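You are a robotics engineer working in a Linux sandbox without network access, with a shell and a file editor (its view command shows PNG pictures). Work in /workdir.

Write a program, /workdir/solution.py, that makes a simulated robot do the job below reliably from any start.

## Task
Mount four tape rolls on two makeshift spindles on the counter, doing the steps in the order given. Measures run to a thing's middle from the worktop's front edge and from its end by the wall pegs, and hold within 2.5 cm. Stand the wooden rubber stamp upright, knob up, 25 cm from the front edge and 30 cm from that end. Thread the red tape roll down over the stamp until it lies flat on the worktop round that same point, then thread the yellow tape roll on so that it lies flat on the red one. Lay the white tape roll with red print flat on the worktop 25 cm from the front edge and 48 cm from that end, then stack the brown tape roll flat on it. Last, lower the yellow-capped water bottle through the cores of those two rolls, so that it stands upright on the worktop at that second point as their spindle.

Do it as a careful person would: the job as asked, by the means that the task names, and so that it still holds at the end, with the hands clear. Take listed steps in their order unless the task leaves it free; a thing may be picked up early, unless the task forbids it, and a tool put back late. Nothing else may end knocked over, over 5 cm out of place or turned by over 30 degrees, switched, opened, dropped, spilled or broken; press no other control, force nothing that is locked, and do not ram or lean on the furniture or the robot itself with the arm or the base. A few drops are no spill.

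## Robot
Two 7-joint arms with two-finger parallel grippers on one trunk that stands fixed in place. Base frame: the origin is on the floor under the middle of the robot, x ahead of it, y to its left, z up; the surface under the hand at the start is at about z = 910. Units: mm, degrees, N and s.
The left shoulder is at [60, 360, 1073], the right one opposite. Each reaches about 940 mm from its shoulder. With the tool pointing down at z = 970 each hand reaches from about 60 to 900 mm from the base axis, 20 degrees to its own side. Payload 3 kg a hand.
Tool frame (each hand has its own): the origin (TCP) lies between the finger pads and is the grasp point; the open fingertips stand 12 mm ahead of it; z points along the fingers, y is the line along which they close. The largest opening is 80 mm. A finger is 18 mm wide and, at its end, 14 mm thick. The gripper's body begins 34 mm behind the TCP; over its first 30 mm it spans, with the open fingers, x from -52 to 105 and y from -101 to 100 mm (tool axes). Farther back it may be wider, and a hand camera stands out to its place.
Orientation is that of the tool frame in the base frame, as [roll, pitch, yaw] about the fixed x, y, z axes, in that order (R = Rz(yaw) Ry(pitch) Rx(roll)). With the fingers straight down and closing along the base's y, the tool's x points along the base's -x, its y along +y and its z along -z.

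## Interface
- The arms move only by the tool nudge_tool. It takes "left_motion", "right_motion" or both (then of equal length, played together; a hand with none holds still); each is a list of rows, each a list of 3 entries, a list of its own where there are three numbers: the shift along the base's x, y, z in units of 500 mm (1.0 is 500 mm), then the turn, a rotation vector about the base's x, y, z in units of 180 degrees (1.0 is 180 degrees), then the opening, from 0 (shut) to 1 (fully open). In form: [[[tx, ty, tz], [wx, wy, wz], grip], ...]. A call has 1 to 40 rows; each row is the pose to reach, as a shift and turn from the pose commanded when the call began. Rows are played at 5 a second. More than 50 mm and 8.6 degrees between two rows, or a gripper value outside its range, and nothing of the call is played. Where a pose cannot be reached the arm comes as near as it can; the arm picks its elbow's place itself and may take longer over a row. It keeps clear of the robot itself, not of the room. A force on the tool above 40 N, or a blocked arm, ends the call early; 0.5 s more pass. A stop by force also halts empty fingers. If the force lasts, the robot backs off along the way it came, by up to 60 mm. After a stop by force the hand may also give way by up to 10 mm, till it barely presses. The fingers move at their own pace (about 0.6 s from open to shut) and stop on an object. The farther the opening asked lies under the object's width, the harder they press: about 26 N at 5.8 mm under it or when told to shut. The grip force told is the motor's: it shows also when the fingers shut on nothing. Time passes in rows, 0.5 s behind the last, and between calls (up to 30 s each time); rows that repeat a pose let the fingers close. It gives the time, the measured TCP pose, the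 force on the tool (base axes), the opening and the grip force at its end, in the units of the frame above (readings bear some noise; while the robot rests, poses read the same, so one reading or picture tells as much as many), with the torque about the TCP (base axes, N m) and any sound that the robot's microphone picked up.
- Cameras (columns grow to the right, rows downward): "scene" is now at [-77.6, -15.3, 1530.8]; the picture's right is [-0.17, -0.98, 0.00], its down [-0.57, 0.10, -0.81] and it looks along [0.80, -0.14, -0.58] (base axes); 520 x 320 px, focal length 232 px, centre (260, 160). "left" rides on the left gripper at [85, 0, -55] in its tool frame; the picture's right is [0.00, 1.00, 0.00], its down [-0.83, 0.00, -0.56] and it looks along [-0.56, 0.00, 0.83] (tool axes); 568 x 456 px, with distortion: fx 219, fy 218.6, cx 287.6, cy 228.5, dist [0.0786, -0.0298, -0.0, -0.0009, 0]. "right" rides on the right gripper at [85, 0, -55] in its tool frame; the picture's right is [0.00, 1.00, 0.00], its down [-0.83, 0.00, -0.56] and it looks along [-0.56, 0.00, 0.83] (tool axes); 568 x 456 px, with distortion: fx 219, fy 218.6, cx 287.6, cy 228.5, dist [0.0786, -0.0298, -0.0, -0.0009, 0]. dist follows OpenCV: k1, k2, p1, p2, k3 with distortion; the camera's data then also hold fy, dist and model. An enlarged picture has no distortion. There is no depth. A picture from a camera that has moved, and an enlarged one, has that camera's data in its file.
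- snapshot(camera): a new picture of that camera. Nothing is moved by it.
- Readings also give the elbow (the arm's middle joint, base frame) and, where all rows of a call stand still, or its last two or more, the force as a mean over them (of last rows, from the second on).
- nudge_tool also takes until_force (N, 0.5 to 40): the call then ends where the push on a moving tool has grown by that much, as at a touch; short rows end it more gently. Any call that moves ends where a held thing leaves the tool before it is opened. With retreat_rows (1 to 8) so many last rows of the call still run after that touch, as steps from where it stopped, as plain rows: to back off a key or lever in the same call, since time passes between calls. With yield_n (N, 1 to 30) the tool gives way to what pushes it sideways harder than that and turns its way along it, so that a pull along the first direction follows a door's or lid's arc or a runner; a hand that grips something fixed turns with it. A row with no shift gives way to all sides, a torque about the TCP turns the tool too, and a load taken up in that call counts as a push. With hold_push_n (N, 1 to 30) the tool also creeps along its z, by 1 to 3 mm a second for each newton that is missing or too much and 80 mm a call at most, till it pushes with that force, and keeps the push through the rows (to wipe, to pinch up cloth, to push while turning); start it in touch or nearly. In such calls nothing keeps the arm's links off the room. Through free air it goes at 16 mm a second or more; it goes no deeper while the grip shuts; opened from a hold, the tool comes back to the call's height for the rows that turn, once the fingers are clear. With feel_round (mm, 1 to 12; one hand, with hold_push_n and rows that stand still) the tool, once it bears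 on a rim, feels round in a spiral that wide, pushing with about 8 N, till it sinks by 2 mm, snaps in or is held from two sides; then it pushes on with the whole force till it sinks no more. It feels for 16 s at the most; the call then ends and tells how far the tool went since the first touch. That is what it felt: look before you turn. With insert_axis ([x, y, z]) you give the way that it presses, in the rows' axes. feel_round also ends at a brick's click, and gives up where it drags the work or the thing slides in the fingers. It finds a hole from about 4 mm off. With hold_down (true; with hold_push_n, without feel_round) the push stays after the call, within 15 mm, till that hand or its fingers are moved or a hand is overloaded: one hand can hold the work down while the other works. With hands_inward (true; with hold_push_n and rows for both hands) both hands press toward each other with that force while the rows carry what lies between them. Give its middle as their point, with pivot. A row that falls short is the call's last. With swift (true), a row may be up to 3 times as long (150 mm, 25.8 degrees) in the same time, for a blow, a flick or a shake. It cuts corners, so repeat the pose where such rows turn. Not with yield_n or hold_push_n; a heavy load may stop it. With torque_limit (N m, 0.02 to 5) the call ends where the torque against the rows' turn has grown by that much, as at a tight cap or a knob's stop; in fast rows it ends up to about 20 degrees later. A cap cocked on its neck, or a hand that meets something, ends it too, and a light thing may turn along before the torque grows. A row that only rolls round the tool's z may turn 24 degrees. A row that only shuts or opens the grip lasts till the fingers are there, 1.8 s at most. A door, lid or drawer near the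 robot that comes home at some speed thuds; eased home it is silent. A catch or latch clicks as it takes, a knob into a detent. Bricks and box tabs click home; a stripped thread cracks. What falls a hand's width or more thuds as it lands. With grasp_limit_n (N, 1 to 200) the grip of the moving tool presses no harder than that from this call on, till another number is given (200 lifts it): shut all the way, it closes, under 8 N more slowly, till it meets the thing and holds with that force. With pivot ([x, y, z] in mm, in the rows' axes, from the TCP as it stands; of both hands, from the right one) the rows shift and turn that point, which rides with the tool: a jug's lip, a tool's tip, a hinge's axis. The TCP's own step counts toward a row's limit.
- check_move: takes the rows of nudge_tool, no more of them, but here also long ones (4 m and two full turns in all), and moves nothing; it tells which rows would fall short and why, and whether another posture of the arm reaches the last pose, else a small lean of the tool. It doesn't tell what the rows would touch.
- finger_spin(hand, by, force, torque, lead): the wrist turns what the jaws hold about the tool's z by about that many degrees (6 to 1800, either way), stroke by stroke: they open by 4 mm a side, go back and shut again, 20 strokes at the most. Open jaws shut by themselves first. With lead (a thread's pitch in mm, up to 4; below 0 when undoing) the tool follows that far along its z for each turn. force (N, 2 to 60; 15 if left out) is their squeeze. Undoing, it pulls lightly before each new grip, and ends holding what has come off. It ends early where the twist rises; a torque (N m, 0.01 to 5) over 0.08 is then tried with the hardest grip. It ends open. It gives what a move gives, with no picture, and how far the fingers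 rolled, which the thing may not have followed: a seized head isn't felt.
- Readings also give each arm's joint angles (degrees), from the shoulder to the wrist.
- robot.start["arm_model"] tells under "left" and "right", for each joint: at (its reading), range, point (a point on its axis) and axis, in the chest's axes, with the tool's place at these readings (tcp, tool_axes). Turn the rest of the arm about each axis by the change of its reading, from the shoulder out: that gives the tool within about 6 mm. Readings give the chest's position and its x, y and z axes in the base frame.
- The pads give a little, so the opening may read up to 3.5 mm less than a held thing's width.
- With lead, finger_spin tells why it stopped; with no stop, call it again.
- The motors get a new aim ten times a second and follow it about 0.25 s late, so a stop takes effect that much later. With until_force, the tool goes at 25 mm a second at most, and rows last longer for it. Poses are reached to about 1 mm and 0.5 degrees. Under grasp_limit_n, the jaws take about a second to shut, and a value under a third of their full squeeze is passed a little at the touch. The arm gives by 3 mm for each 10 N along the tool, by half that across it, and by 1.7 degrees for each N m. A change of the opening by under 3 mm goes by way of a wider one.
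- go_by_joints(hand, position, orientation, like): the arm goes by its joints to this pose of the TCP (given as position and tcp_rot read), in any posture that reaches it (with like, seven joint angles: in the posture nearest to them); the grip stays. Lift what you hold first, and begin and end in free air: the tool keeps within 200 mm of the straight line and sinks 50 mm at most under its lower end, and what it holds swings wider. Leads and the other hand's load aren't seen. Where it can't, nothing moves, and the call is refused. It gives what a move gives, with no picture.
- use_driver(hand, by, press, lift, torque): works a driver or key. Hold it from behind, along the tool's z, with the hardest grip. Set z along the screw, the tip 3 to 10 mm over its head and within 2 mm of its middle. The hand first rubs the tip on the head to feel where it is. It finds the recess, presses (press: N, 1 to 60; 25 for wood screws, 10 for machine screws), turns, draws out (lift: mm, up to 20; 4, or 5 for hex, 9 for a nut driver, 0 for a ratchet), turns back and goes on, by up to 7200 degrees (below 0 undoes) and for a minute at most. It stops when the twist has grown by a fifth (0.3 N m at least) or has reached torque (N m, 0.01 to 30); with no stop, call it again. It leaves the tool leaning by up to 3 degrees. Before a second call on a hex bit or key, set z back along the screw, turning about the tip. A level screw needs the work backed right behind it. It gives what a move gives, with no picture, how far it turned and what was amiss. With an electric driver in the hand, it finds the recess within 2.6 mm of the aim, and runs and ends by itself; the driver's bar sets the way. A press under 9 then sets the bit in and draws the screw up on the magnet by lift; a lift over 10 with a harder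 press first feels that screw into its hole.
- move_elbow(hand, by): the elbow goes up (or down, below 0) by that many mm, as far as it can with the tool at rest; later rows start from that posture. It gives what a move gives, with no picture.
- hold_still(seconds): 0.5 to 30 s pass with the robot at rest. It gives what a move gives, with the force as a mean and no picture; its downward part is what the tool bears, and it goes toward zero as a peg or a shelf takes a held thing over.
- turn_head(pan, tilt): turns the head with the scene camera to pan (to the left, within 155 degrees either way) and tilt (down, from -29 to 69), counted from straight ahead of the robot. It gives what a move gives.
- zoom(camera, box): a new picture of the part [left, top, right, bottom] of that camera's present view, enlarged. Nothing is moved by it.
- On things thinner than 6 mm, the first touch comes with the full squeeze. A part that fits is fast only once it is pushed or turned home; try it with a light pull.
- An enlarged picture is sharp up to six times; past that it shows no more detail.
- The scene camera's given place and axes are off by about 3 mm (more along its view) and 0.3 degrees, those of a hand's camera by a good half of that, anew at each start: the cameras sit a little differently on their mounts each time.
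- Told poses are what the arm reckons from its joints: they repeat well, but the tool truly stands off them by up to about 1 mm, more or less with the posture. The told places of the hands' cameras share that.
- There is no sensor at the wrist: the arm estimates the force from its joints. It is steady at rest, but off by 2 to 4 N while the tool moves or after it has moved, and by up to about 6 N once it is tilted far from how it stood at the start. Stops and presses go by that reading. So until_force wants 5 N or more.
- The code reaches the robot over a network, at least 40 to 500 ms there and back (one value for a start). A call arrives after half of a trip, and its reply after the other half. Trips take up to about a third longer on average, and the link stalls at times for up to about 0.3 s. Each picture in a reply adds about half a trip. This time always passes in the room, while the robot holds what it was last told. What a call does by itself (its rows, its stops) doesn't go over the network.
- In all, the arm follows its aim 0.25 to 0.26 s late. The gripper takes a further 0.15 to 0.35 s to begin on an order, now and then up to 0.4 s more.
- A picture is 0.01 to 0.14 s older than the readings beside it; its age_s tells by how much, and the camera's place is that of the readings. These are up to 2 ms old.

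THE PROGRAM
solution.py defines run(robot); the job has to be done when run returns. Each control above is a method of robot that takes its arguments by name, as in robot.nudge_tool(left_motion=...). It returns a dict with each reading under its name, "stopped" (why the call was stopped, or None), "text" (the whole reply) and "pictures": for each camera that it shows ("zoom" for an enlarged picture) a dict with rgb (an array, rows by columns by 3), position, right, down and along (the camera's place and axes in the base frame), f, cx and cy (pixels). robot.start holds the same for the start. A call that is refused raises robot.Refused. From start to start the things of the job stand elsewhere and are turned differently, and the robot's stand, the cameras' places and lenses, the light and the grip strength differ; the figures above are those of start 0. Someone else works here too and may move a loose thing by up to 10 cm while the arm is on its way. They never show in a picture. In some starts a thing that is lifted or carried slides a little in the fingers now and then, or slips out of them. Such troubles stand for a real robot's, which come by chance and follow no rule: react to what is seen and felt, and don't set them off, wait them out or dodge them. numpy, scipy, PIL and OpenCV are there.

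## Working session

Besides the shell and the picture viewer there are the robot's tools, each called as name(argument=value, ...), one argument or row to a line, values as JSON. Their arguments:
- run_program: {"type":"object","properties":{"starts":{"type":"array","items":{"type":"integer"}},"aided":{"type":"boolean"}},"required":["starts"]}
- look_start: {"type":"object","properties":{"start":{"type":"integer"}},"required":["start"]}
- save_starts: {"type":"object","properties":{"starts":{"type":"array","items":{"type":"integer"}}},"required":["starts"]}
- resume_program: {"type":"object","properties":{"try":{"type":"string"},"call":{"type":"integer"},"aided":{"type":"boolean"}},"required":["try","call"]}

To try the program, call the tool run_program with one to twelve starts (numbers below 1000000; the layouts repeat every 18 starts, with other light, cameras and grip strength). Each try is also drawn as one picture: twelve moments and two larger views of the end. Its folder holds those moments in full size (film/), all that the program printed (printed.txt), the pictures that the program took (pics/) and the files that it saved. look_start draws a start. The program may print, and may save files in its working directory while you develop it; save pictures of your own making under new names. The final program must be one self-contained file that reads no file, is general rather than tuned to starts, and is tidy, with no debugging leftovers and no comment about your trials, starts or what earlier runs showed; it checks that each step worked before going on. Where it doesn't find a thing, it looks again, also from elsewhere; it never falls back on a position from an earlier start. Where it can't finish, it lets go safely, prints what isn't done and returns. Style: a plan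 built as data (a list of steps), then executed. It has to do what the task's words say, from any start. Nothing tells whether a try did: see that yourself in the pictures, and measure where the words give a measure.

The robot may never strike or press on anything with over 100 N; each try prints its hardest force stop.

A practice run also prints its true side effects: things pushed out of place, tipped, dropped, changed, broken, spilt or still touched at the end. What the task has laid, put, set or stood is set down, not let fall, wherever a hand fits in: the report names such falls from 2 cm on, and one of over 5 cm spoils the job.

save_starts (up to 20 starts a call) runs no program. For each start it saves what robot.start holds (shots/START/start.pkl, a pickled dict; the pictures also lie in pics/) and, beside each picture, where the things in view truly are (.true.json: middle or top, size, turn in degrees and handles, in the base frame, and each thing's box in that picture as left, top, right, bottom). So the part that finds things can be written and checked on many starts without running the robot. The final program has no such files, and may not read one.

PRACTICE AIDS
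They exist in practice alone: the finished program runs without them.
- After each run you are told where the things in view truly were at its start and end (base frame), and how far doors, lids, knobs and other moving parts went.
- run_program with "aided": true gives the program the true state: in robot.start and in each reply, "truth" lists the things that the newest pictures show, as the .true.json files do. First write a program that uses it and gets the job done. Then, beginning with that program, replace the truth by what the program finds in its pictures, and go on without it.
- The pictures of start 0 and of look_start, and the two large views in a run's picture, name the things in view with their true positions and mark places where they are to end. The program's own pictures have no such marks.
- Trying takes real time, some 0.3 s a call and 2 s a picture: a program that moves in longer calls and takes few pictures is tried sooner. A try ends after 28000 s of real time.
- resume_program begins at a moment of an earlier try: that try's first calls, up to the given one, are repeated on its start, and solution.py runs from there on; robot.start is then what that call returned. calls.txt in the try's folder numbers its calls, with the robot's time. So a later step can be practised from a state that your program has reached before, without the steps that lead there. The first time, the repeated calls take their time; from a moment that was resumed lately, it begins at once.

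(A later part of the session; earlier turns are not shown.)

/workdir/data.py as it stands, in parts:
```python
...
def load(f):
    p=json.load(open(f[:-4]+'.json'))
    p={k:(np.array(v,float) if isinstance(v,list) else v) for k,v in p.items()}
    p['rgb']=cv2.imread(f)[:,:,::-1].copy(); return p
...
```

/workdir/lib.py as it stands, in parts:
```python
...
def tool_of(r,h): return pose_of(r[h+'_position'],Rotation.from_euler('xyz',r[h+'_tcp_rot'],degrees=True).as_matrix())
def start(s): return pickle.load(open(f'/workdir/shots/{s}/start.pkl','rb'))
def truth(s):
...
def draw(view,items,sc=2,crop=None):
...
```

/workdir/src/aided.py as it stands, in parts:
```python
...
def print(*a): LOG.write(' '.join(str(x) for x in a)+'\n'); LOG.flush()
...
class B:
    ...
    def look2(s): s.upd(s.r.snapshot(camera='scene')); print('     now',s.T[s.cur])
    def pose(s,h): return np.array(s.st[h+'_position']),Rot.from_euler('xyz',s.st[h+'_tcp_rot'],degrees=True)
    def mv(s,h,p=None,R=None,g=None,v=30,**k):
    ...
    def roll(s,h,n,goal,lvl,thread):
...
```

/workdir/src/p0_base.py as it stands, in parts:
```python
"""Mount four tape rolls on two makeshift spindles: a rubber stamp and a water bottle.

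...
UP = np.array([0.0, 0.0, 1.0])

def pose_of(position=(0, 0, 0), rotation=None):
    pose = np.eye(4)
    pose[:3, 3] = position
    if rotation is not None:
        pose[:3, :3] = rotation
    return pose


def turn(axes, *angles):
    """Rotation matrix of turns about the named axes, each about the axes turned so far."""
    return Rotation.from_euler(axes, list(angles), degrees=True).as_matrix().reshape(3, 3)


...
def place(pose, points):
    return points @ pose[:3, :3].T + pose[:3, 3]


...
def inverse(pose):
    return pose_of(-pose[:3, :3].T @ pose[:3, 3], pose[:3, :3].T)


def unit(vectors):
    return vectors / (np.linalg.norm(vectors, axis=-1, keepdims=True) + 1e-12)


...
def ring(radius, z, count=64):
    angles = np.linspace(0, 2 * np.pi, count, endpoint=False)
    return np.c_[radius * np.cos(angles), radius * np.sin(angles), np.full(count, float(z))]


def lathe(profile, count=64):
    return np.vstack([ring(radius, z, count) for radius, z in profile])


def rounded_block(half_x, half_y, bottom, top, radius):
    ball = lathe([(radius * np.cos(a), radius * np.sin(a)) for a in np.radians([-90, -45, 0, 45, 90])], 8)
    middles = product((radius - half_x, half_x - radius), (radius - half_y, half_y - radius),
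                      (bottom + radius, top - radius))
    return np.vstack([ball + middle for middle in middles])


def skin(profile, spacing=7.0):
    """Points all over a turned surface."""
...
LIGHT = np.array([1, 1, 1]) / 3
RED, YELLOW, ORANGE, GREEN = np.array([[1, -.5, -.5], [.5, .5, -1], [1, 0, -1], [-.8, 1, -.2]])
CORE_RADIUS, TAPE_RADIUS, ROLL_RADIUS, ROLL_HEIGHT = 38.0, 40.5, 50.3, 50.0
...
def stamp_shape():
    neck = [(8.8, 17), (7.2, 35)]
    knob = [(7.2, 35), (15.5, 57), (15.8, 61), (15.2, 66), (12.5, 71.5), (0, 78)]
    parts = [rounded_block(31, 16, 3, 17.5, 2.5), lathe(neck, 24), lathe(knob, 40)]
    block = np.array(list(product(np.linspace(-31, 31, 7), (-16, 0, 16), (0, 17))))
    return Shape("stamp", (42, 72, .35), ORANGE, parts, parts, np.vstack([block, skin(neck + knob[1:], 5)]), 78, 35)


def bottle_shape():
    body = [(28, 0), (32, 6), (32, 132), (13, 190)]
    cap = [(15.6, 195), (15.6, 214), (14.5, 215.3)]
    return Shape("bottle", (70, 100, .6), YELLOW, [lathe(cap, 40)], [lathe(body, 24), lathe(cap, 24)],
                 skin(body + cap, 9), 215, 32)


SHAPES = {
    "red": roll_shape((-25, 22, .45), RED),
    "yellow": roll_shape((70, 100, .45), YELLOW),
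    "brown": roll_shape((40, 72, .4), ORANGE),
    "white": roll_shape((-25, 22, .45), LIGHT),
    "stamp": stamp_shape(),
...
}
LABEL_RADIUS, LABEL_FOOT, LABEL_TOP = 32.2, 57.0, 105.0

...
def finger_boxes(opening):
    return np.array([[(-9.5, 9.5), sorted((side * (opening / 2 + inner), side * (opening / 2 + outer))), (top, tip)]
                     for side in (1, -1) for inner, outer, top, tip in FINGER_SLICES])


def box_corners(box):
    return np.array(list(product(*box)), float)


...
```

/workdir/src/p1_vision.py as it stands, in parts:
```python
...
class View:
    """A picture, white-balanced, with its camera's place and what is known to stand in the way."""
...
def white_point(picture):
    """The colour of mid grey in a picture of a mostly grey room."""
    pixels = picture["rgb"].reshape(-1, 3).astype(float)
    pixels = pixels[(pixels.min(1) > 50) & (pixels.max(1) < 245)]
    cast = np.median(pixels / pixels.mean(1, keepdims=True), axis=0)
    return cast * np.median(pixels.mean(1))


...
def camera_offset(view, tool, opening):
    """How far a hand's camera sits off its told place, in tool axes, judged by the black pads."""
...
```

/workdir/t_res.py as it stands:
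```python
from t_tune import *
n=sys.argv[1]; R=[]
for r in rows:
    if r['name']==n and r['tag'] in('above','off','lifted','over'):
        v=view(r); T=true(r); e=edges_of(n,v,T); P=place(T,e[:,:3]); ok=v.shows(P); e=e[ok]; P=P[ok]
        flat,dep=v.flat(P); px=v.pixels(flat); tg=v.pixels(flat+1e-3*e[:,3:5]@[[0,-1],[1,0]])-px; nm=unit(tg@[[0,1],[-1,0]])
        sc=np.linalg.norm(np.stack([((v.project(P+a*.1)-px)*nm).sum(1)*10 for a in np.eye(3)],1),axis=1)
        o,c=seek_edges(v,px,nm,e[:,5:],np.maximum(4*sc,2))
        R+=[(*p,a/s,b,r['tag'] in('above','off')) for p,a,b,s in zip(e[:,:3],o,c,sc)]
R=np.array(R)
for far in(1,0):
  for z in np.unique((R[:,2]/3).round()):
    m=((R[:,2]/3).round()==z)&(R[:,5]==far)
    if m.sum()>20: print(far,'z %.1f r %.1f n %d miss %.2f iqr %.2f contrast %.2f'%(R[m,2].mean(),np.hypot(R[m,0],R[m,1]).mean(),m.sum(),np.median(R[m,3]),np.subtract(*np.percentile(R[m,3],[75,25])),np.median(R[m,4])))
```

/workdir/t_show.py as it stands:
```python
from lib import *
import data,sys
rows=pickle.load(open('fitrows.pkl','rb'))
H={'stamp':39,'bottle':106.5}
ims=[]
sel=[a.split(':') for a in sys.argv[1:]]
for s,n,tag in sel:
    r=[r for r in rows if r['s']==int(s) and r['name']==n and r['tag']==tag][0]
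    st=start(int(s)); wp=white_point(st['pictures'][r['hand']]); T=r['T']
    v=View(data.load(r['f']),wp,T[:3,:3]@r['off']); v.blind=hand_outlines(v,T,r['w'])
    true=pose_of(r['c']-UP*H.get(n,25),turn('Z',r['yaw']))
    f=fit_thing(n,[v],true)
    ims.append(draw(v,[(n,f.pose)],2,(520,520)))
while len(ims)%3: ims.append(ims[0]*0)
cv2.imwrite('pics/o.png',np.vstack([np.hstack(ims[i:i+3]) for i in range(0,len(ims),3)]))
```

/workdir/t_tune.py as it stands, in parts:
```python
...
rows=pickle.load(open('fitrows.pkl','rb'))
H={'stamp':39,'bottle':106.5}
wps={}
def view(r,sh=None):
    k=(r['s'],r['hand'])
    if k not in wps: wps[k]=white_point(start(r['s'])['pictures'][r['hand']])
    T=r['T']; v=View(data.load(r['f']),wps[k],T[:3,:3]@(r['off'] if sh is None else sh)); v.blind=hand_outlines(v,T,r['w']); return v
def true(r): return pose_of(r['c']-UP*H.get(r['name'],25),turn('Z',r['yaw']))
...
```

View /workdir/pics/o.png

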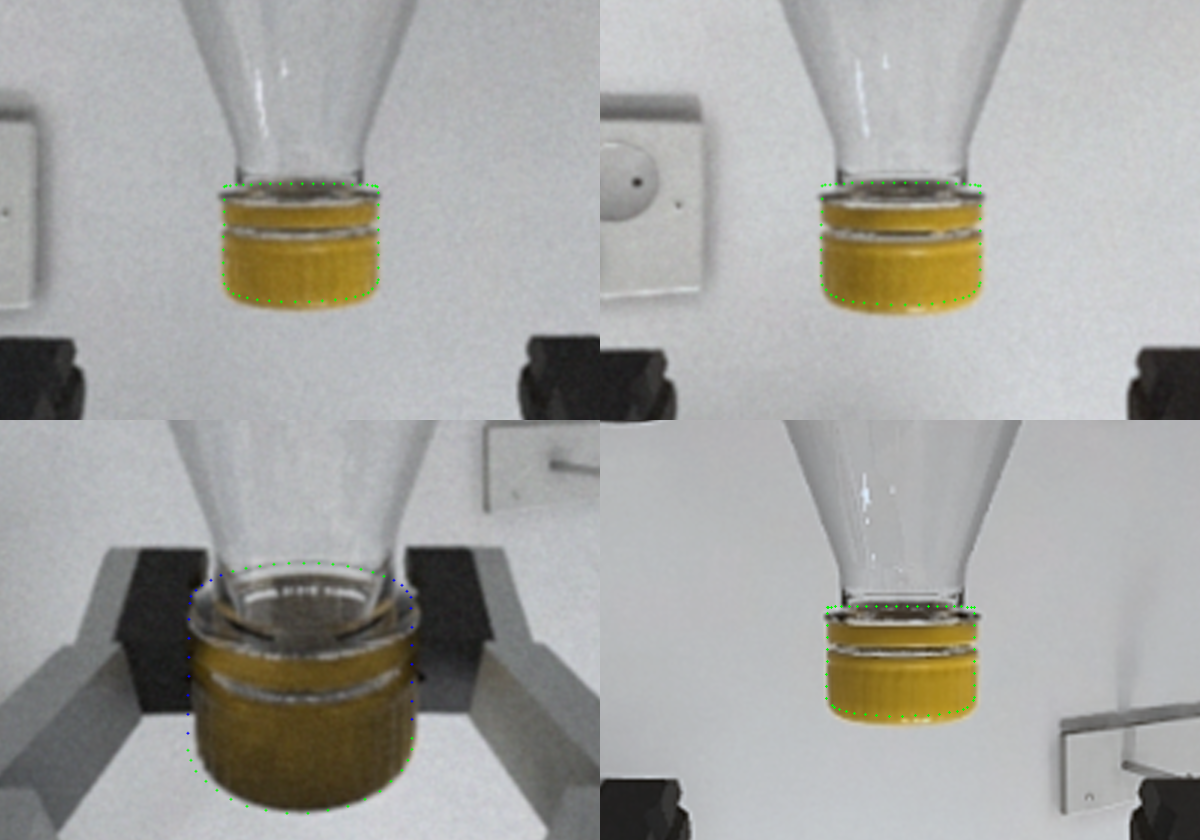

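```bash
cd /workdir && python3 - <<'E'
import re
s=open('src/p0_base.py').read()
s=s.replace("""    neck = [(8.8, 17), (7.2, 35)]
    knob = [(7.2, 35), (15.5, 57), (15.8, 61), (15.2, 66), (12.5, 71.5), (0, 78)]
    parts = [rounded_block(31, 16, 3, 17.5, 2.5), lathe(neck, 24), lathe(knob, 40)]""","""    neck = [(8.5, 17), (6.8, 35)]
    knob = [(6.8, 35), (14.9, 57), (15.5, 61), (15.1, 66), (12.6, 71.5), (7.5, 76), (0, 78)]
    parts = [rounded_block(30.5, 15.5, 4, 17.3, 2.5), lathe(neck, 24), lathe(knob, 40)]""")
s=s.replace("cap = [(15.6, 195), (15.6, 214), (14.5, 215.3)]","cap = [(15.6, 198), (15.6, 214.8), (14.5, 216.3)]").replace("skin(body + cap, 9), 215, 32","skin(body + cap, 9), 216, 32")
s=s.replace("32.2, 57.0, 105.0","32.2, 57.0, 107.5")
open('src/p0_base.py','w').write(s)
E
sed -i "s/'bottle':106.5/'bottle':106/" t_tune.py t_fit.py t_show.py; python3 t_tune.py | grep -E "stamp|bottle"; python3 t_res.py stamp | grep '^1'; python3 t_res.py bottle
cat > t_s3.py <<'E'
from lib import *
ims=[]
for s in (0,3,5,8):
    st=start(s); p=st['pictures']['right']; T=tool_of(st,'right'); v=View(p,white_point(p)); o=camera_offset(v,T,80)[0]; v=View(p,white_point(p),T[:3,:3]@o)
    ims.append(draw(v,[('bottle',truth(s)['bottle'])],4,(600,600)))
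cv2.imwrite('pics/o.png',np.vstack([np.hstack(ims[:2]),np.hstack(ims[2:])]))
E
python3 t_s3.py
```

```text
stamp above [ 0.5  -0.06  0.38] [0.59 0.7  0.42] 0.86 [ 0.01 -0.01 -0.  ] [0.   0.01 0.  ]
stamp off [0.2  0.03 0.69] [0.61 0.45 0.56] 0.86 [ 0.01 -0.   -0.  ] [0. 0. 0.]
stamp lifted [ 1.06  0.   -0.07] [0.43 1.07 0.7 ] 0.89 [ 0.88  0.05 -0.13] [1.21 0.62 0.19]
bottle above [-0.71 -0.02  0.74] [0.36 0.49 0.61] 0.80 [-0.  0.  0.] [0. 0. 0.]
bottle off [-0.79  0.06  0.88] [0.44 0.49 0.62] 0.91 [-0.  0.  0.] [0. 0. 0.]
bottle lifted [ 0.08 -0.16 -1.96] [0.6  0.57 0.56] 0.89 [-1.17  0.22  1.75] [0.1  0.27 0.16]
1 z 5.8 r 25.6 n 936 miss -0.02 iqr 1.17 contrast 0.17
1 z 9.1 r 33.2 n 56 miss -0.16 iqr 0.84 contrast 0.20
1 z 12.2 r 33.2 n 69 miss -0.24 iqr 0.72 contrast 0.21
1 z 15.2 r 33.0 n 65 miss -0.46 iqr 0.75 contrast 0.21
1 z 16.6 r 25.4 n 554 miss -0.42 iqr 0.78 contrast 0.23
1 z 42.0 r 9.4 n 33 miss 0.20 iqr 0.72 contrast 0.20
1 z 44.9 r 10.4 n 27 miss 0.23 iqr 0.69 contrast 0.19
1 z 48.0 r 11.6 n 54 miss 0.29 iqr 0.71 contrast 0.18
1 z 51.1 r 12.7 n 73 miss 0.36 iqr 0.79 contrast 0.20
1 z 54.2 r 13.9 n 60 miss 0.43 iqr 0.86 contrast 0.21
1 z 57.0 r 14.8 n 102 miss 0.38 iqr 0.79 contrast 0.20
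1 z 60.3 r 15.4 n 110 miss 0.18 iqr 0.91 contrast 0.18
1 z 62.8 r 15.4 n 63 miss 0.01 iqr 0.82 contrast 0.18
1 z 66.2 r 14.9 n 148 miss 0.10 iqr 0.98 contrast 0.17
1 z 69.4 r 13.6 n 56 miss 0.10 iqr 0.71 contrast 0.16
1 z 71.8 r 12.2 n 195 miss -0.43 iqr 0.78 contrast 0.15
1 z 75.6 r 7.9 n 216 miss -1.31 iqr 0.83 contrast 0.16
1 z 107.5 r 32.2 n 718 miss -0.59 iqr 0.80 contrast 0.11
1 z 198.1 r 15.6 n 586 miss -0.74 iqr 1.16 contrast 0.27
1 z 201.0 r 15.6 n 52 miss -0.15 iqr 0.66 contrast 0.19
1 z 203.7 r 15.6 n 59 miss 0.03 iqr 0.60 contrast 0.13
1 z 206.8 r 15.6 n 68 miss -0.00 iqr 0.61 contrast 0.24
1 z 210.1 r 15.6 n 74 miss -0.06 iqr 0.55 contrast 0.29
1 z 213.3 r 15.6 n 59 miss -0.16 iqr 0.60 contrast 0.27
1 z 216.1 r 14.6 n 480 miss -0.16 iqr 0.55 contrast 0.32
0 z 107.5 r 32.2 n 660 miss -0.32 iqr 0.76 contrast 0.16
0 z 198.0 r 15.6 n 332 miss 0.31 iqr 1.26 contrast 0.05
0 z 215.8 r 14.8 n 461 miss -0.07 iqr 1.18 contrast 0.11
```

View /workdir/pics/o.png

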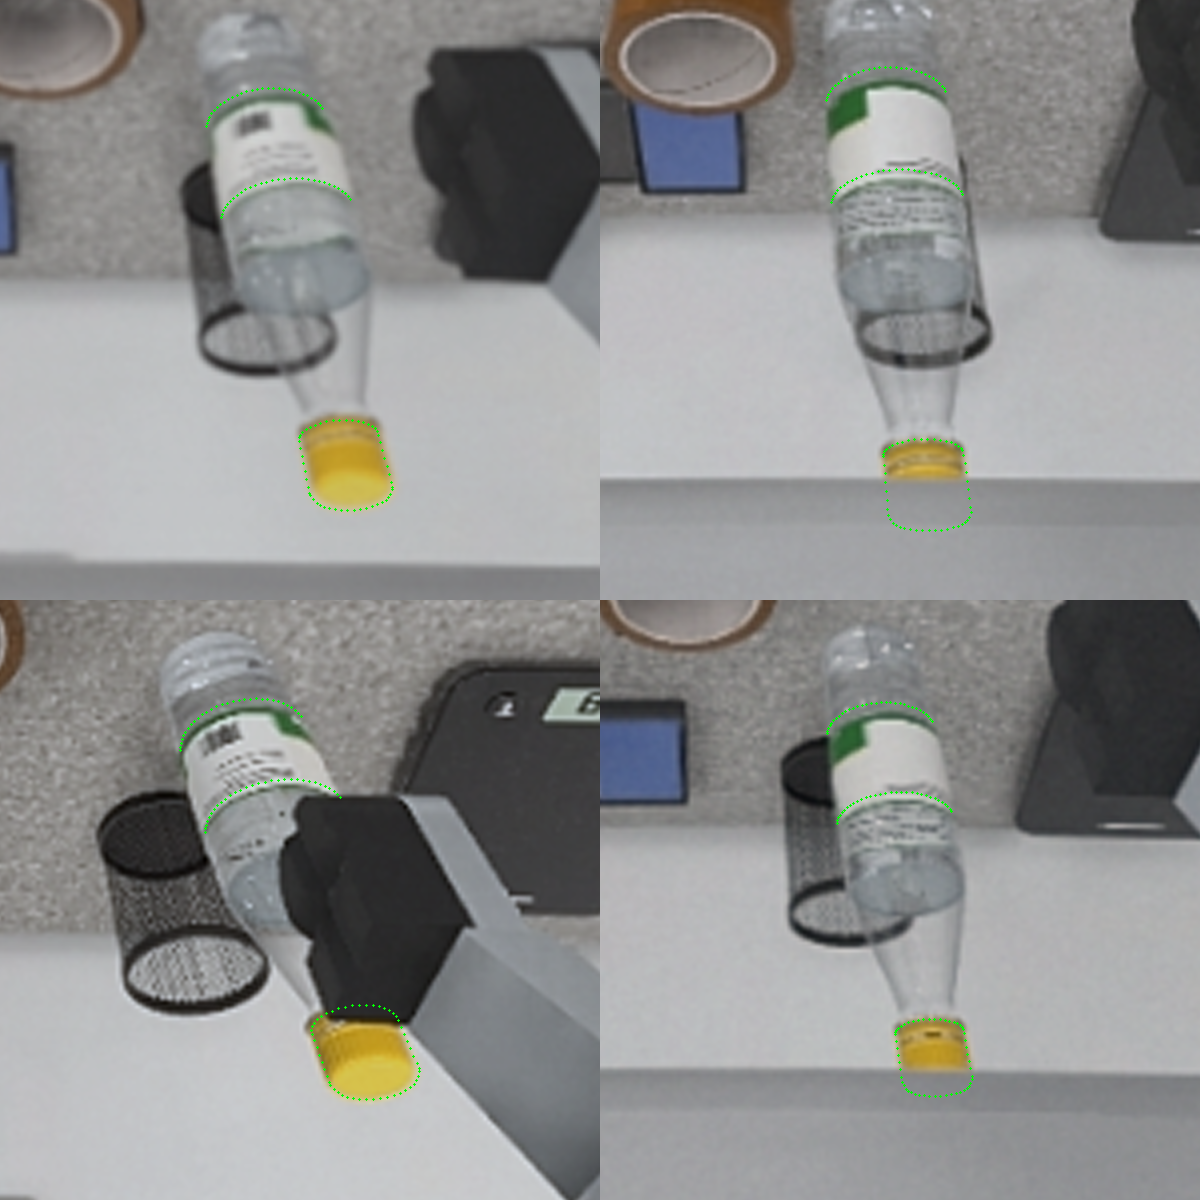

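```bash
cd /workdir && python3 - <<'E'
s=open('src/p0_base.py').read()
s=s.replace("(12.6, 71.5), (7.5, 76), (0, 78)]","(12.4, 71.3), (7, 75.2), (0, 77.5)]").replace("(6.8, 35), (14.9, 57), (15.5, 61)","(6.9, 35), (15.2, 57), (15.6, 61)")
s=s.replace("rounded_block(30.5, 15.5, 4, 17.3, 2.5)","rounded_block(30.4, 15.4, 4, 17, 2.5)")
s=s.replace("cap = [(15.6, 198),","cap = [(15.6, 198.5),").replace("32.2, 57.0, 107.5","32.2, 60.5, 108.0")
open('src/p0_base.py','w').write(s)
E
cat > src/p1_vision.py <<'E'
# ------------------------------------------------------------------------------------ pictures


class View:
    """A picture freed of colour cast and lens distortion, with its camera's place."""

    def __init__(self, picture, white=1.0, shift=(0, 0, 0)):
        self.axes = unit(np.array([picture[key] for key in ("right", "down", "along")], float))
        self.position = np.asarray(picture["position"], float) + shift
        self.focal = float(picture["f"])
        self.centre = np.array([picture["cx"], picture["cy"]], float) - 0.5
        self.rgb = (picture["rgb"] / np.asarray(white)).astype(np.float32)
        self.clear = np.ones(self.rgb.shape[:2], np.uint8)  # where nothing is known to be in the way
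        if picture.get("dist") is not None:
            ideal = np.array([[self.focal, 0, self.centre[0]], [0, self.focal, self.centre[1]], [0, 0, 1]])
            lens = ideal.copy()
            lens[1, 1] = picture.get("fy") or self.focal
            maps = cv2.initUndistortRectifyMap(lens, np.asarray(picture["dist"], float), None, ideal,
                                               self.clear.shape[::-1], cv2.CV_32FC1)
            self.rgb = cv2.remap(self.rgb, *maps, cv2.INTER_CUBIC, borderMode=cv2.BORDER_REPLICATE).clip(0)
            self.clear = cv2.remap(self.clear, *maps, cv2.INTER_NEAREST)
        self.clear = cv2.erode(self.clear, np.ones((5, 5)), borderValue=0)
        logs = np.log(cv2.GaussianBlur(self.rgb, (0, 0), 0.8) + 0.04)
        warm, yellow = logs[..., 0] - logs[..., 1], logs[..., 1] - logs[..., 2]
        self.hue, self.saturation = np.degrees(np.arctan2(yellow, warm)), np.hypot(warm, yellow)

    def depth(self, points):
        return (points - self.position) @ self.axes[2]

    def project(self, points):
        local = (points - self.position) @ self.axes.T
        return (local[..., :2] / np.maximum(local[..., 2:], 1.0) * self.focal + self.centre).clip(-9000, 9000)

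    def at_height(self, pixel, z):
        ray = np.r_[(pixel - self.centre) / self.focal, 1] @ self.axes
        return self.position + ray * (z - self.position[2]) / min(ray[2], -0.02)

    def shows(self, points, clear=None):
        """Which of the points lie in the picture and are not hidden."""
        return (self.depth(points) > 20) & (pick(self.clear if clear is None else clear, self.project(points)) > 0)

    def without(self, parts, clear=None):
        """The clear part of the picture, less what these convex parts cover."""
        clear = (self.clear if clear is None else clear).copy()
        for part in parts:
            if self.depth(part).max() > 20:
                corners = cv2.convexHull(self.project(part).round().astype(np.int32))
                cv2.fillConvexPoly(clear, corners, 0)
                cv2.polylines(clear, [corners], True, 0, 5)
        return clear

    def coloured(self, hue):
        least, most, saturation = hue
        return ((self.hue - least) % 360 < most - least) & (self.saturation > saturation)


def pick(image, pixels):
    """The image's values at the nearest pixels, taking its border for what lies outside."""
    columns, rows = np.moveaxis(np.rint(pixels).astype(int), -1, 0)
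    return image[rows.clip(0, image.shape[0] - 1), columns.clip(0, image.shape[1] - 1)]


def sample(image, pixels):
    return cv2.remap(image, pixels.astype(np.float32), None, cv2.INTER_LINEAR, borderMode=cv2.BORDER_REPLICATE)


def white_point(picture):
    """The colour of mid grey in a picture of a mostly grey room."""
    pixels = picture["rgb"].reshape(-1, 3).astype(float)
    pixels = pixels[(pixels.min(1) > 30) & (pixels.max(1) < 245)]
    cast = np.median(pixels / pixels.mean(1, keepdims=True), axis=0)
    return cast * np.median(pixels.mean(1))


def hand_parts(tool, opening):
    """What a hand hides from its own camera."""
    boxes = [*finger_boxes(opening), [(-23, 23), (-104, 104), (-60, -34)]]
    return [place(tool, box_corners(box)) for box in boxes]


# ------------------------------------------------------------------- fitting outlines to edges


def outward(corners):
    sides = np.roll(corners, -1, 0) - corners
    return unit(np.c_[sides[:, 1], -sides[:, 0]])


def silhouette(view, pose, parts, tint, spacing):
    """Edge points (place in the thing, outward normal in the picture, tint) round convex parts."""
    pixels = [view.project(place(pose, part)) for part in parts]
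    orders = [cv2.convexHull(each.astype(np.float32), returnPoints=False)[:, 0] for each in pixels]
    hulls = [each[order] for each, order in zip(pixels, orders)]
    rows = []
    for part, order, hull in zip(parts, orders, hulls):
        loop = part[np.r_[order, order[0]]]
        run = np.r_[0, np.cumsum(np.linalg.norm(np.diff(loop, axis=0), axis=1) + 1e-6)]
        marks = np.arange(spacing / 2, run[-1], spacing)
        points = np.stack([np.interp(marks, run, column) for column in loop.T], 1)
        normals = outward(hull)[np.searchsorted(run, marks) - 1]
        free = np.ones(len(points), bool)
        for other in hulls:
            if other is not hull:
                sides = outward(other)
                free &= (view.project(place(pose, points)) @ sides.T - (other * sides).sum(1)).max(1) > 1.5
        rows.append(np.c_[points, normals, np.tile(tint, (len(points), 1))][free])
    return np.vstack(rows)


def line_edge(view, pose, points, along, across, tint):
    """Edge points of a line on a surface; the tint falls in the direction `across`."""
    here, ahead, aside = (view.project(place(pose, points + step)) for step in (0, along, across))
    normals = unit((ahead - here) @ [[0, -1], [1, 0]])
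    normals *= np.sign(((aside - here) * normals).sum(1, keepdims=True))
    return np.c_[points, normals, np.tile(tint, (len(points), 1))]


def edges_of(name, view, pose):
    """The edges that a thing at this pose shows to the camera."""
    shape, eye = SHAPES[name], place(inverse(pose), view.position)
    radial = ring(1, 0, 72)
    along = np.cross(UP, radial)
    rows = [silhouette(view, pose, shape.tinted, shape.tint, 4.0 if shape.kind == "roll" else 2.5)]
    if shape.kind == "roll" and not -5 < eye[2] < ROLL_HEIGHT + 5:
        face = UP * ROLL_HEIGHT * (eye[2] > 0)
        rows.append(line_edge(view, pose, CORE_RADIUS * radial + face, along, -radial, LIGHT))
        if name != "white":
            rows.append(line_edge(view, pose, TAPE_RADIUS * radial + face, along, radial, LIGHT - shape.tint / 2))
    if shape.kind == "bottle":
        for z in (LABEL_FOOT, LABEL_TOP):
            points = LABEL_RADIUS * radial + z * UP
            facing = (unit(eye - points) * radial).sum(1) > 0.1
            rows.append(line_edge(view, pose, points, along, -UP, GREEN)[facing])
    return np.vstack(rows)


def seek_edges(view, pixels, normals, tints, reach):
    """Offset along each normal, within `reach` pixels, of the best fall in tint, and its contrast."""
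    half = int(min(2 * reach.max(), 24)) + 1
    step = np.maximum(reach / half, 0.5)
    offsets = np.arange(-half - 5, half + 6) * step[:, None]
    tangents = normals @ [[0, -1], [1, 0]]
    line = pixels[:, None] + offsets[..., None] * normals[:, None]
    colours = sum(sample(view.rgb, line + side * tangents[:, None]) for side in (-1.2, 0, 1.2)) / 3
    value = np.einsum("nkc,nc->nk", colours, tints)
    fall = -ndimage.gaussian_filter1d(value, 1.6, axis=1, order=1, mode="nearest") * 4
    fall /= colours.mean((1, 2))[:, None] + 0.15
    peak = (fall >= np.roll(fall, 1, 1)) & (fall > np.roll(fall, -1, 1)) & (np.abs(offsets) <= reach[:, None])
    merit = np.where(peak, np.minimum(fall, 0.25 + fall / 10) * (1 - 0.6 * (offsets / reach[:, None]) ** 2), -1)
    rows, best = np.arange(len(pixels)), merit[:, 1:-1].argmax(1) + 1
    before, top, after = (fall[rows, best + k] for k in (-1, 0, 1))
    between = np.clip((before - after) / (2 * np.minimum(before - 2 * top + after, -1e-9)), -0.5, 0.5)
    return offsets[rows, best] + between * step, np.where(peak[rows, best], top, 0)


@dataclass
class Fit:
    pose: np.ndarray
    support: float = 0.0  # share of the edges in view that were found where they should be
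    seen: float = 0.0     # share of the thing's edges that were in view
    grain: float = 99.0   # size of a pixel at the thing


LOOSE = (30, 30, 30, 20, 20, 20)     # how far a fit may shift along and turn about x, y and z
RESTING = (30, 30, .2, .05, .05, 20)
FINE, COARSE = (8, 5, 3, 2, 1.5, 1.2), (20, 14, 10, 6, 4, 2.5, 1.5, 1.2)


def fit_outline(outline, view, clear, pose, middle, slack=RESTING, reaches=FINE):
    """Move a pose until the edges outline(pose) lie on the edges in the clear part of the picture."""
    moved = np.zeros(6)
    prior = np.diag(1 / np.square(slack, dtype=float))
    for reach in reaches:
        pivot, every = place(pose, middle), outline(pose)
        edges = every[view.shows(place(pose, every[:, :3]), clear)]
        if len(edges) < 12:
            return Fit(pose)
        points, normals = place(pose, edges[:, :3]), edges[:, 3:5]
        pixels = view.project(points)
        push = np.stack([((view.project(points + axis / 10) - pixels) * normals).sum(1) * 10
                         for axis in np.eye(3)], 1)
        scale = np.linalg.norm(push, axis=1) + 1e-6
        offset, contrast = seek_edges(view, pixels, normals, edges[:, 5:], np.maximum(reach * scale, 2.0))
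        slope = np.c_[push, np.radians(np.cross(points - pivot, push))] / scale[:, None]
        miss, grain = offset / scale, np.maximum(0.7 / scale, 0.45)
        trust = np.clip((contrast - 0.02) / 0.08, 0, 1) / grain ** 2
        change = np.zeros(6)
        for width in np.geomspace(reach, reach / 4, 5):
            weight = trust / (1 + ((miss - slope @ change) / np.maximum(width, grain)) ** 2) ** 2
            change = np.linalg.solve(slope.T * weight @ slope + prior, slope.T * weight @ miss - prior @ moved)
        moved += change
        rotation = Rotation.from_rotvec(change[3:], degrees=True).as_matrix()
        pose = pose_of(pivot + change[:3] - rotation @ pivot, rotation) @ pose
    support = np.mean((np.abs(miss - slope @ change) < 1.8 * grain) & (contrast > 0.04))
    return Fit(pose, support, len(edges) / len(every), np.median(1 / scale))


PAD_BACK, PAD_TOP = 9.55, -5.0  # the black pad's rear edge from its face, and its top from the TCP


def camera_offset(view, tool, opening):
    """How far a hand's camera sits off its told place, in tool axes, judged by the black pads."""
    def pad_edges(pose):
        rows = []
        for side in (1, -1):
            y = side * (opening / 2 + PAD_BACK)
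            upright, inward = np.linspace((9, y, PAD_TOP + 1), (9, y, 7), 14), np.array([0, -side, 0])
            rows.append(line_edge(view, pose, upright, UP, inward, LIGHT))
            across = np.linspace((7, y, PAD_TOP), (-6, y, PAD_TOP), 14)
            rows.append(line_edge(view, pose, across, np.array([1, 0, 0]), UP, LIGHT))
        return np.vstack(rows)

    fit = fit_outline(pad_edges, view, view.clear, tool, np.zeros(3), (5, 5, 5, .01, .01, .01), (6, 4, 2, 1, 1))
    return -place(inverse(tool), fit.pose[:3, 3]) * (fit.support > 0.7)


E
cat > lib.py <<'E'
import glob,pickle,json,numpy as np,cv2,sys,time
exec(''.join(open(f).read() for f in sorted(glob.glob('/workdir/src/p[0-9]_*.py'))),globals())
np.set_printoptions(precision=2,suppress=True,linewidth=200)
def tool_of(r,h): return pose_of(r[h+'_position'],Rotation.from_euler('xyz',r[h+'_tcp_rot'],degrees=True).as_matrix())
def start(s): return pickle.load(open(f'/workdir/shots/{s}/start.pkl','rb'))
def sview(s,h):
    st=start(s); p=st['pictures'][h]; wp=white_point(p)
    if h=='scene': return View(p,wp)
    T=tool_of(st,h); o=camera_offset(View(p,wp),T,st[h+'_width']); v=View(p,wp,T[:3,:3]@o); v.clear=v.without(hand_parts(T,st[h+'_width'])); return v
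def truth(s):
    T={}
    for c in('scene','left','right'):
        th=json.load(open(f'/workdir/shots/{s}/pics/000_{c}.true.json'))['things']
        r=[t for t in th if t['name']=='tape roll']
        if len(r)==4:
            for n,t in zip(['red','yellow','white','brown'],r): T[n]=pose_of(t['centre'][:2]+[910])
        for t in th:
            if t['name']=='rubber stamp': T['stamp']=pose_of(t['centre'][:2]+[910],turn('Z',t['yaw']))
            if t['name']=='water bottle' and t['centre'][2]<1100: T['bottle']=pose_of(t['centre'][:2]+[910])
            if 'worktop' in t['name']: T['corner']=np.array([t['top'][0]-308,t['top'][1]+1100])
    return T
def draw(view,items,sc=2,crop=None):
    im=np.clip(view.rgb*140,0,255).astype(np.uint8)[:,:,::-1]; im=cv2.resize(im,None,fx=sc,fy=sc,interpolation=cv2.INTER_CUBIC); U=[]
    for n,p in items:
        e=edges_of(n,view,p); P=place(p,e[:,:3]); ok=view.shows(P); uv=(view.project(P)+.5)*sc-.5; U.append(uv)
        for u,o in zip(uv,ok): cv2.circle(im,(int(round(u[0])),int(round(u[1]))),1 if sc>1 else 0,(0,255,0) if o else (255,0,0),-1)
    if crop:
        U=np.vstack(U); c=(U.max(0)+U.min(0))/2; im=cv2.getRectSubPix(im,crop,tuple(map(float,c.round()+.5)))
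    return im
def grid(ims,n,f='pics/o.png'):
    ims=list(ims)
    while len(ims)%n: ims.append(ims[0]*0)
    cv2.imwrite(f,np.vstack([np.hstack(ims[i:i+n]) for i in range(0,len(ims),n)]))
E
cat > t_hue.py <<'E'
from lib import *
R={}
print([len(truth(s)) for s in range(38)])
P=np.array([[*start(s)['left_position'],*start(s)['right_position']] for s in range(38)]); print(P.min(0),P.max(0))
print(np.array([[*start(s)['left_tcp_rot'],*start(s)['right_tcp_rot'],start(s)['left_width']] for s in range(38)]).__abs__().min(0))
for s in range(38):
    T=truth(s)
    for h in('left','right'):
        v=sview(s,h)
        for n in SHAPES:
            if n not in T: continue
            eye=place(inverse(T[n]),v.position); k=SHAPES[n].kind
            if k=='roll':
                side=lathe([(50.3,12),(50.3,25),(50.3,38)],48); side=side[(unit(eye-side)*unit(side*[1,1,0])).sum(1)>.2]; sets={'side':side,'top':ring(45.5,50)}
            elif k=='stamp': sets={'':np.vstack([ring(8,60,8),ring(8,14,8)])}
            else: sets={'':ring(8,208,12)}
            for t,p in sets.items():
                p=place(T[n],p); ok=v.shows(p)
                if len(p)>5 and ok.mean()>.9:
                    uv=v.project(p[ok]); R.setdefault(n+t,[]).append([np.median(pick(v.hue,uv)),np.median(pick(v.saturation,uv)),np.median(pick(v.rgb.mean(2),uv)),np.mean(pick(v.coloured((-25,22,.45)),uv))])
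        c=T['corner']; p=np.array([[c[0]+x,c[1]-y,910] for x in range(30,300,20) for y in range(30,700,20)],float); ok=v.shows(p); uv=v.project(p[ok])
        R.setdefault('worktop',[]).append([np.median(pick(v.hue,uv)),np.median(pick(v.saturation,uv)),np.median(pick(v.rgb.mean(2),uv)),0])
for k,a in R.items(): print(f'{k:11}',len(a),*np.percentile(a,[0,5,50,95,100],axis=0).T)
E
python3 t_hue.py
```

```text
[7, 7, 7, 7, 7, 7, 7, 7, 7, 7, 7, 7, 7, 7, 7, 7, 7, 7, 7, 7, 7, 7, 7, 7, 7, 7, 7, 7, 7, 7, 7, 7, 7, 7, 7, 7, 7, 7]
[ 465.2   96.8 1150.8  432.6 -372.  1147.8] [ 661.8  334.9 1272.1  606.5 -161.9 1250.5]
[179.9   0.  179.9 179.8   0.  179.6  79.9]
redside     39 [1.28 2.43 3.57 4.82 5.21] [0.33 0.38 0.6  1.25 1.42] [0.32 0.36 0.5  0.64 0.73] [0.26 0.42 0.7  0.95 1.  ]
redtop      40 [0.87 1.59 3.22 4.59 4.87] [0.46 0.5  0.59 0.64 0.64] [0.42 0.44 0.47 0.53 0.54] [0.5  0.65 0.92 1.   1.  ]
yellowside  65 [76.92 78.32 81.18 83.17 83.49] [0.68 0.91 1.26 1.66 1.74] [0.38 0.42 0.52 0.61 0.64] [0.   0.   0.   0.   0.03]
yellowtop   58 [73.24 74.28 76.17 77.99 78.27] [0.43 0.46 0.58 0.7  0.74] [0.59 0.62 0.75 0.89 0.96] [0. 0. 0. 0. 0.]
brownside   57 [48.22 53.46 55.99 57.89 58.42] [0.5  0.61 0.72 0.79 0.82] [0.31 0.35 0.4  0.47 0.49] [0. 0. 0. 0. 0.]
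stamp       70 [53.23 53.49 54.9  56.28 56.77] [0.46 0.46 0.49 0.52 0.53] [0.66 0.68 0.76 0.84 0.88] [0. 0. 0. 0. 0.]
worktop     76 [36.1  45.29 51.42 56.   58.68] [0.01 0.02 0.03 0.04 0.04] [0.87 0.9  0.95 1.01 1.12] [0. 0. 0. 0. 0.]
browntop    50 [39.96 42.64 45.06 47.11 48.31] [0.17 0.24 0.34 0.4  0.42] [0.42 0.46 0.54 0.62 0.72] [0. 0. 0. 0. 0.]
whiteside   47 [  3.37   5.33  12.4   80.13 102.6 ] [0.01 0.03 0.11 0.17 0.21] [0.73 0.75 0.86 1.02 1.1 ] [0.   0.   0.07 0.14 0.18]
whitetop    40 [ 69.6   73.27  81.36 101.05 113.46] [0.02 0.02 0.03 0.04 0.04] [0.91 0.93 1.04 1.19 1.29] [0. 0. 0. 0. 0.]
bottle      20 [79.76 79.86 80.68 81.34 84.25] [1.16 1.17 1.27 1.34 1.36] [0.79 0.79 0.93 1.02 1.02] [0. 0. 0. 0. 0.]
```

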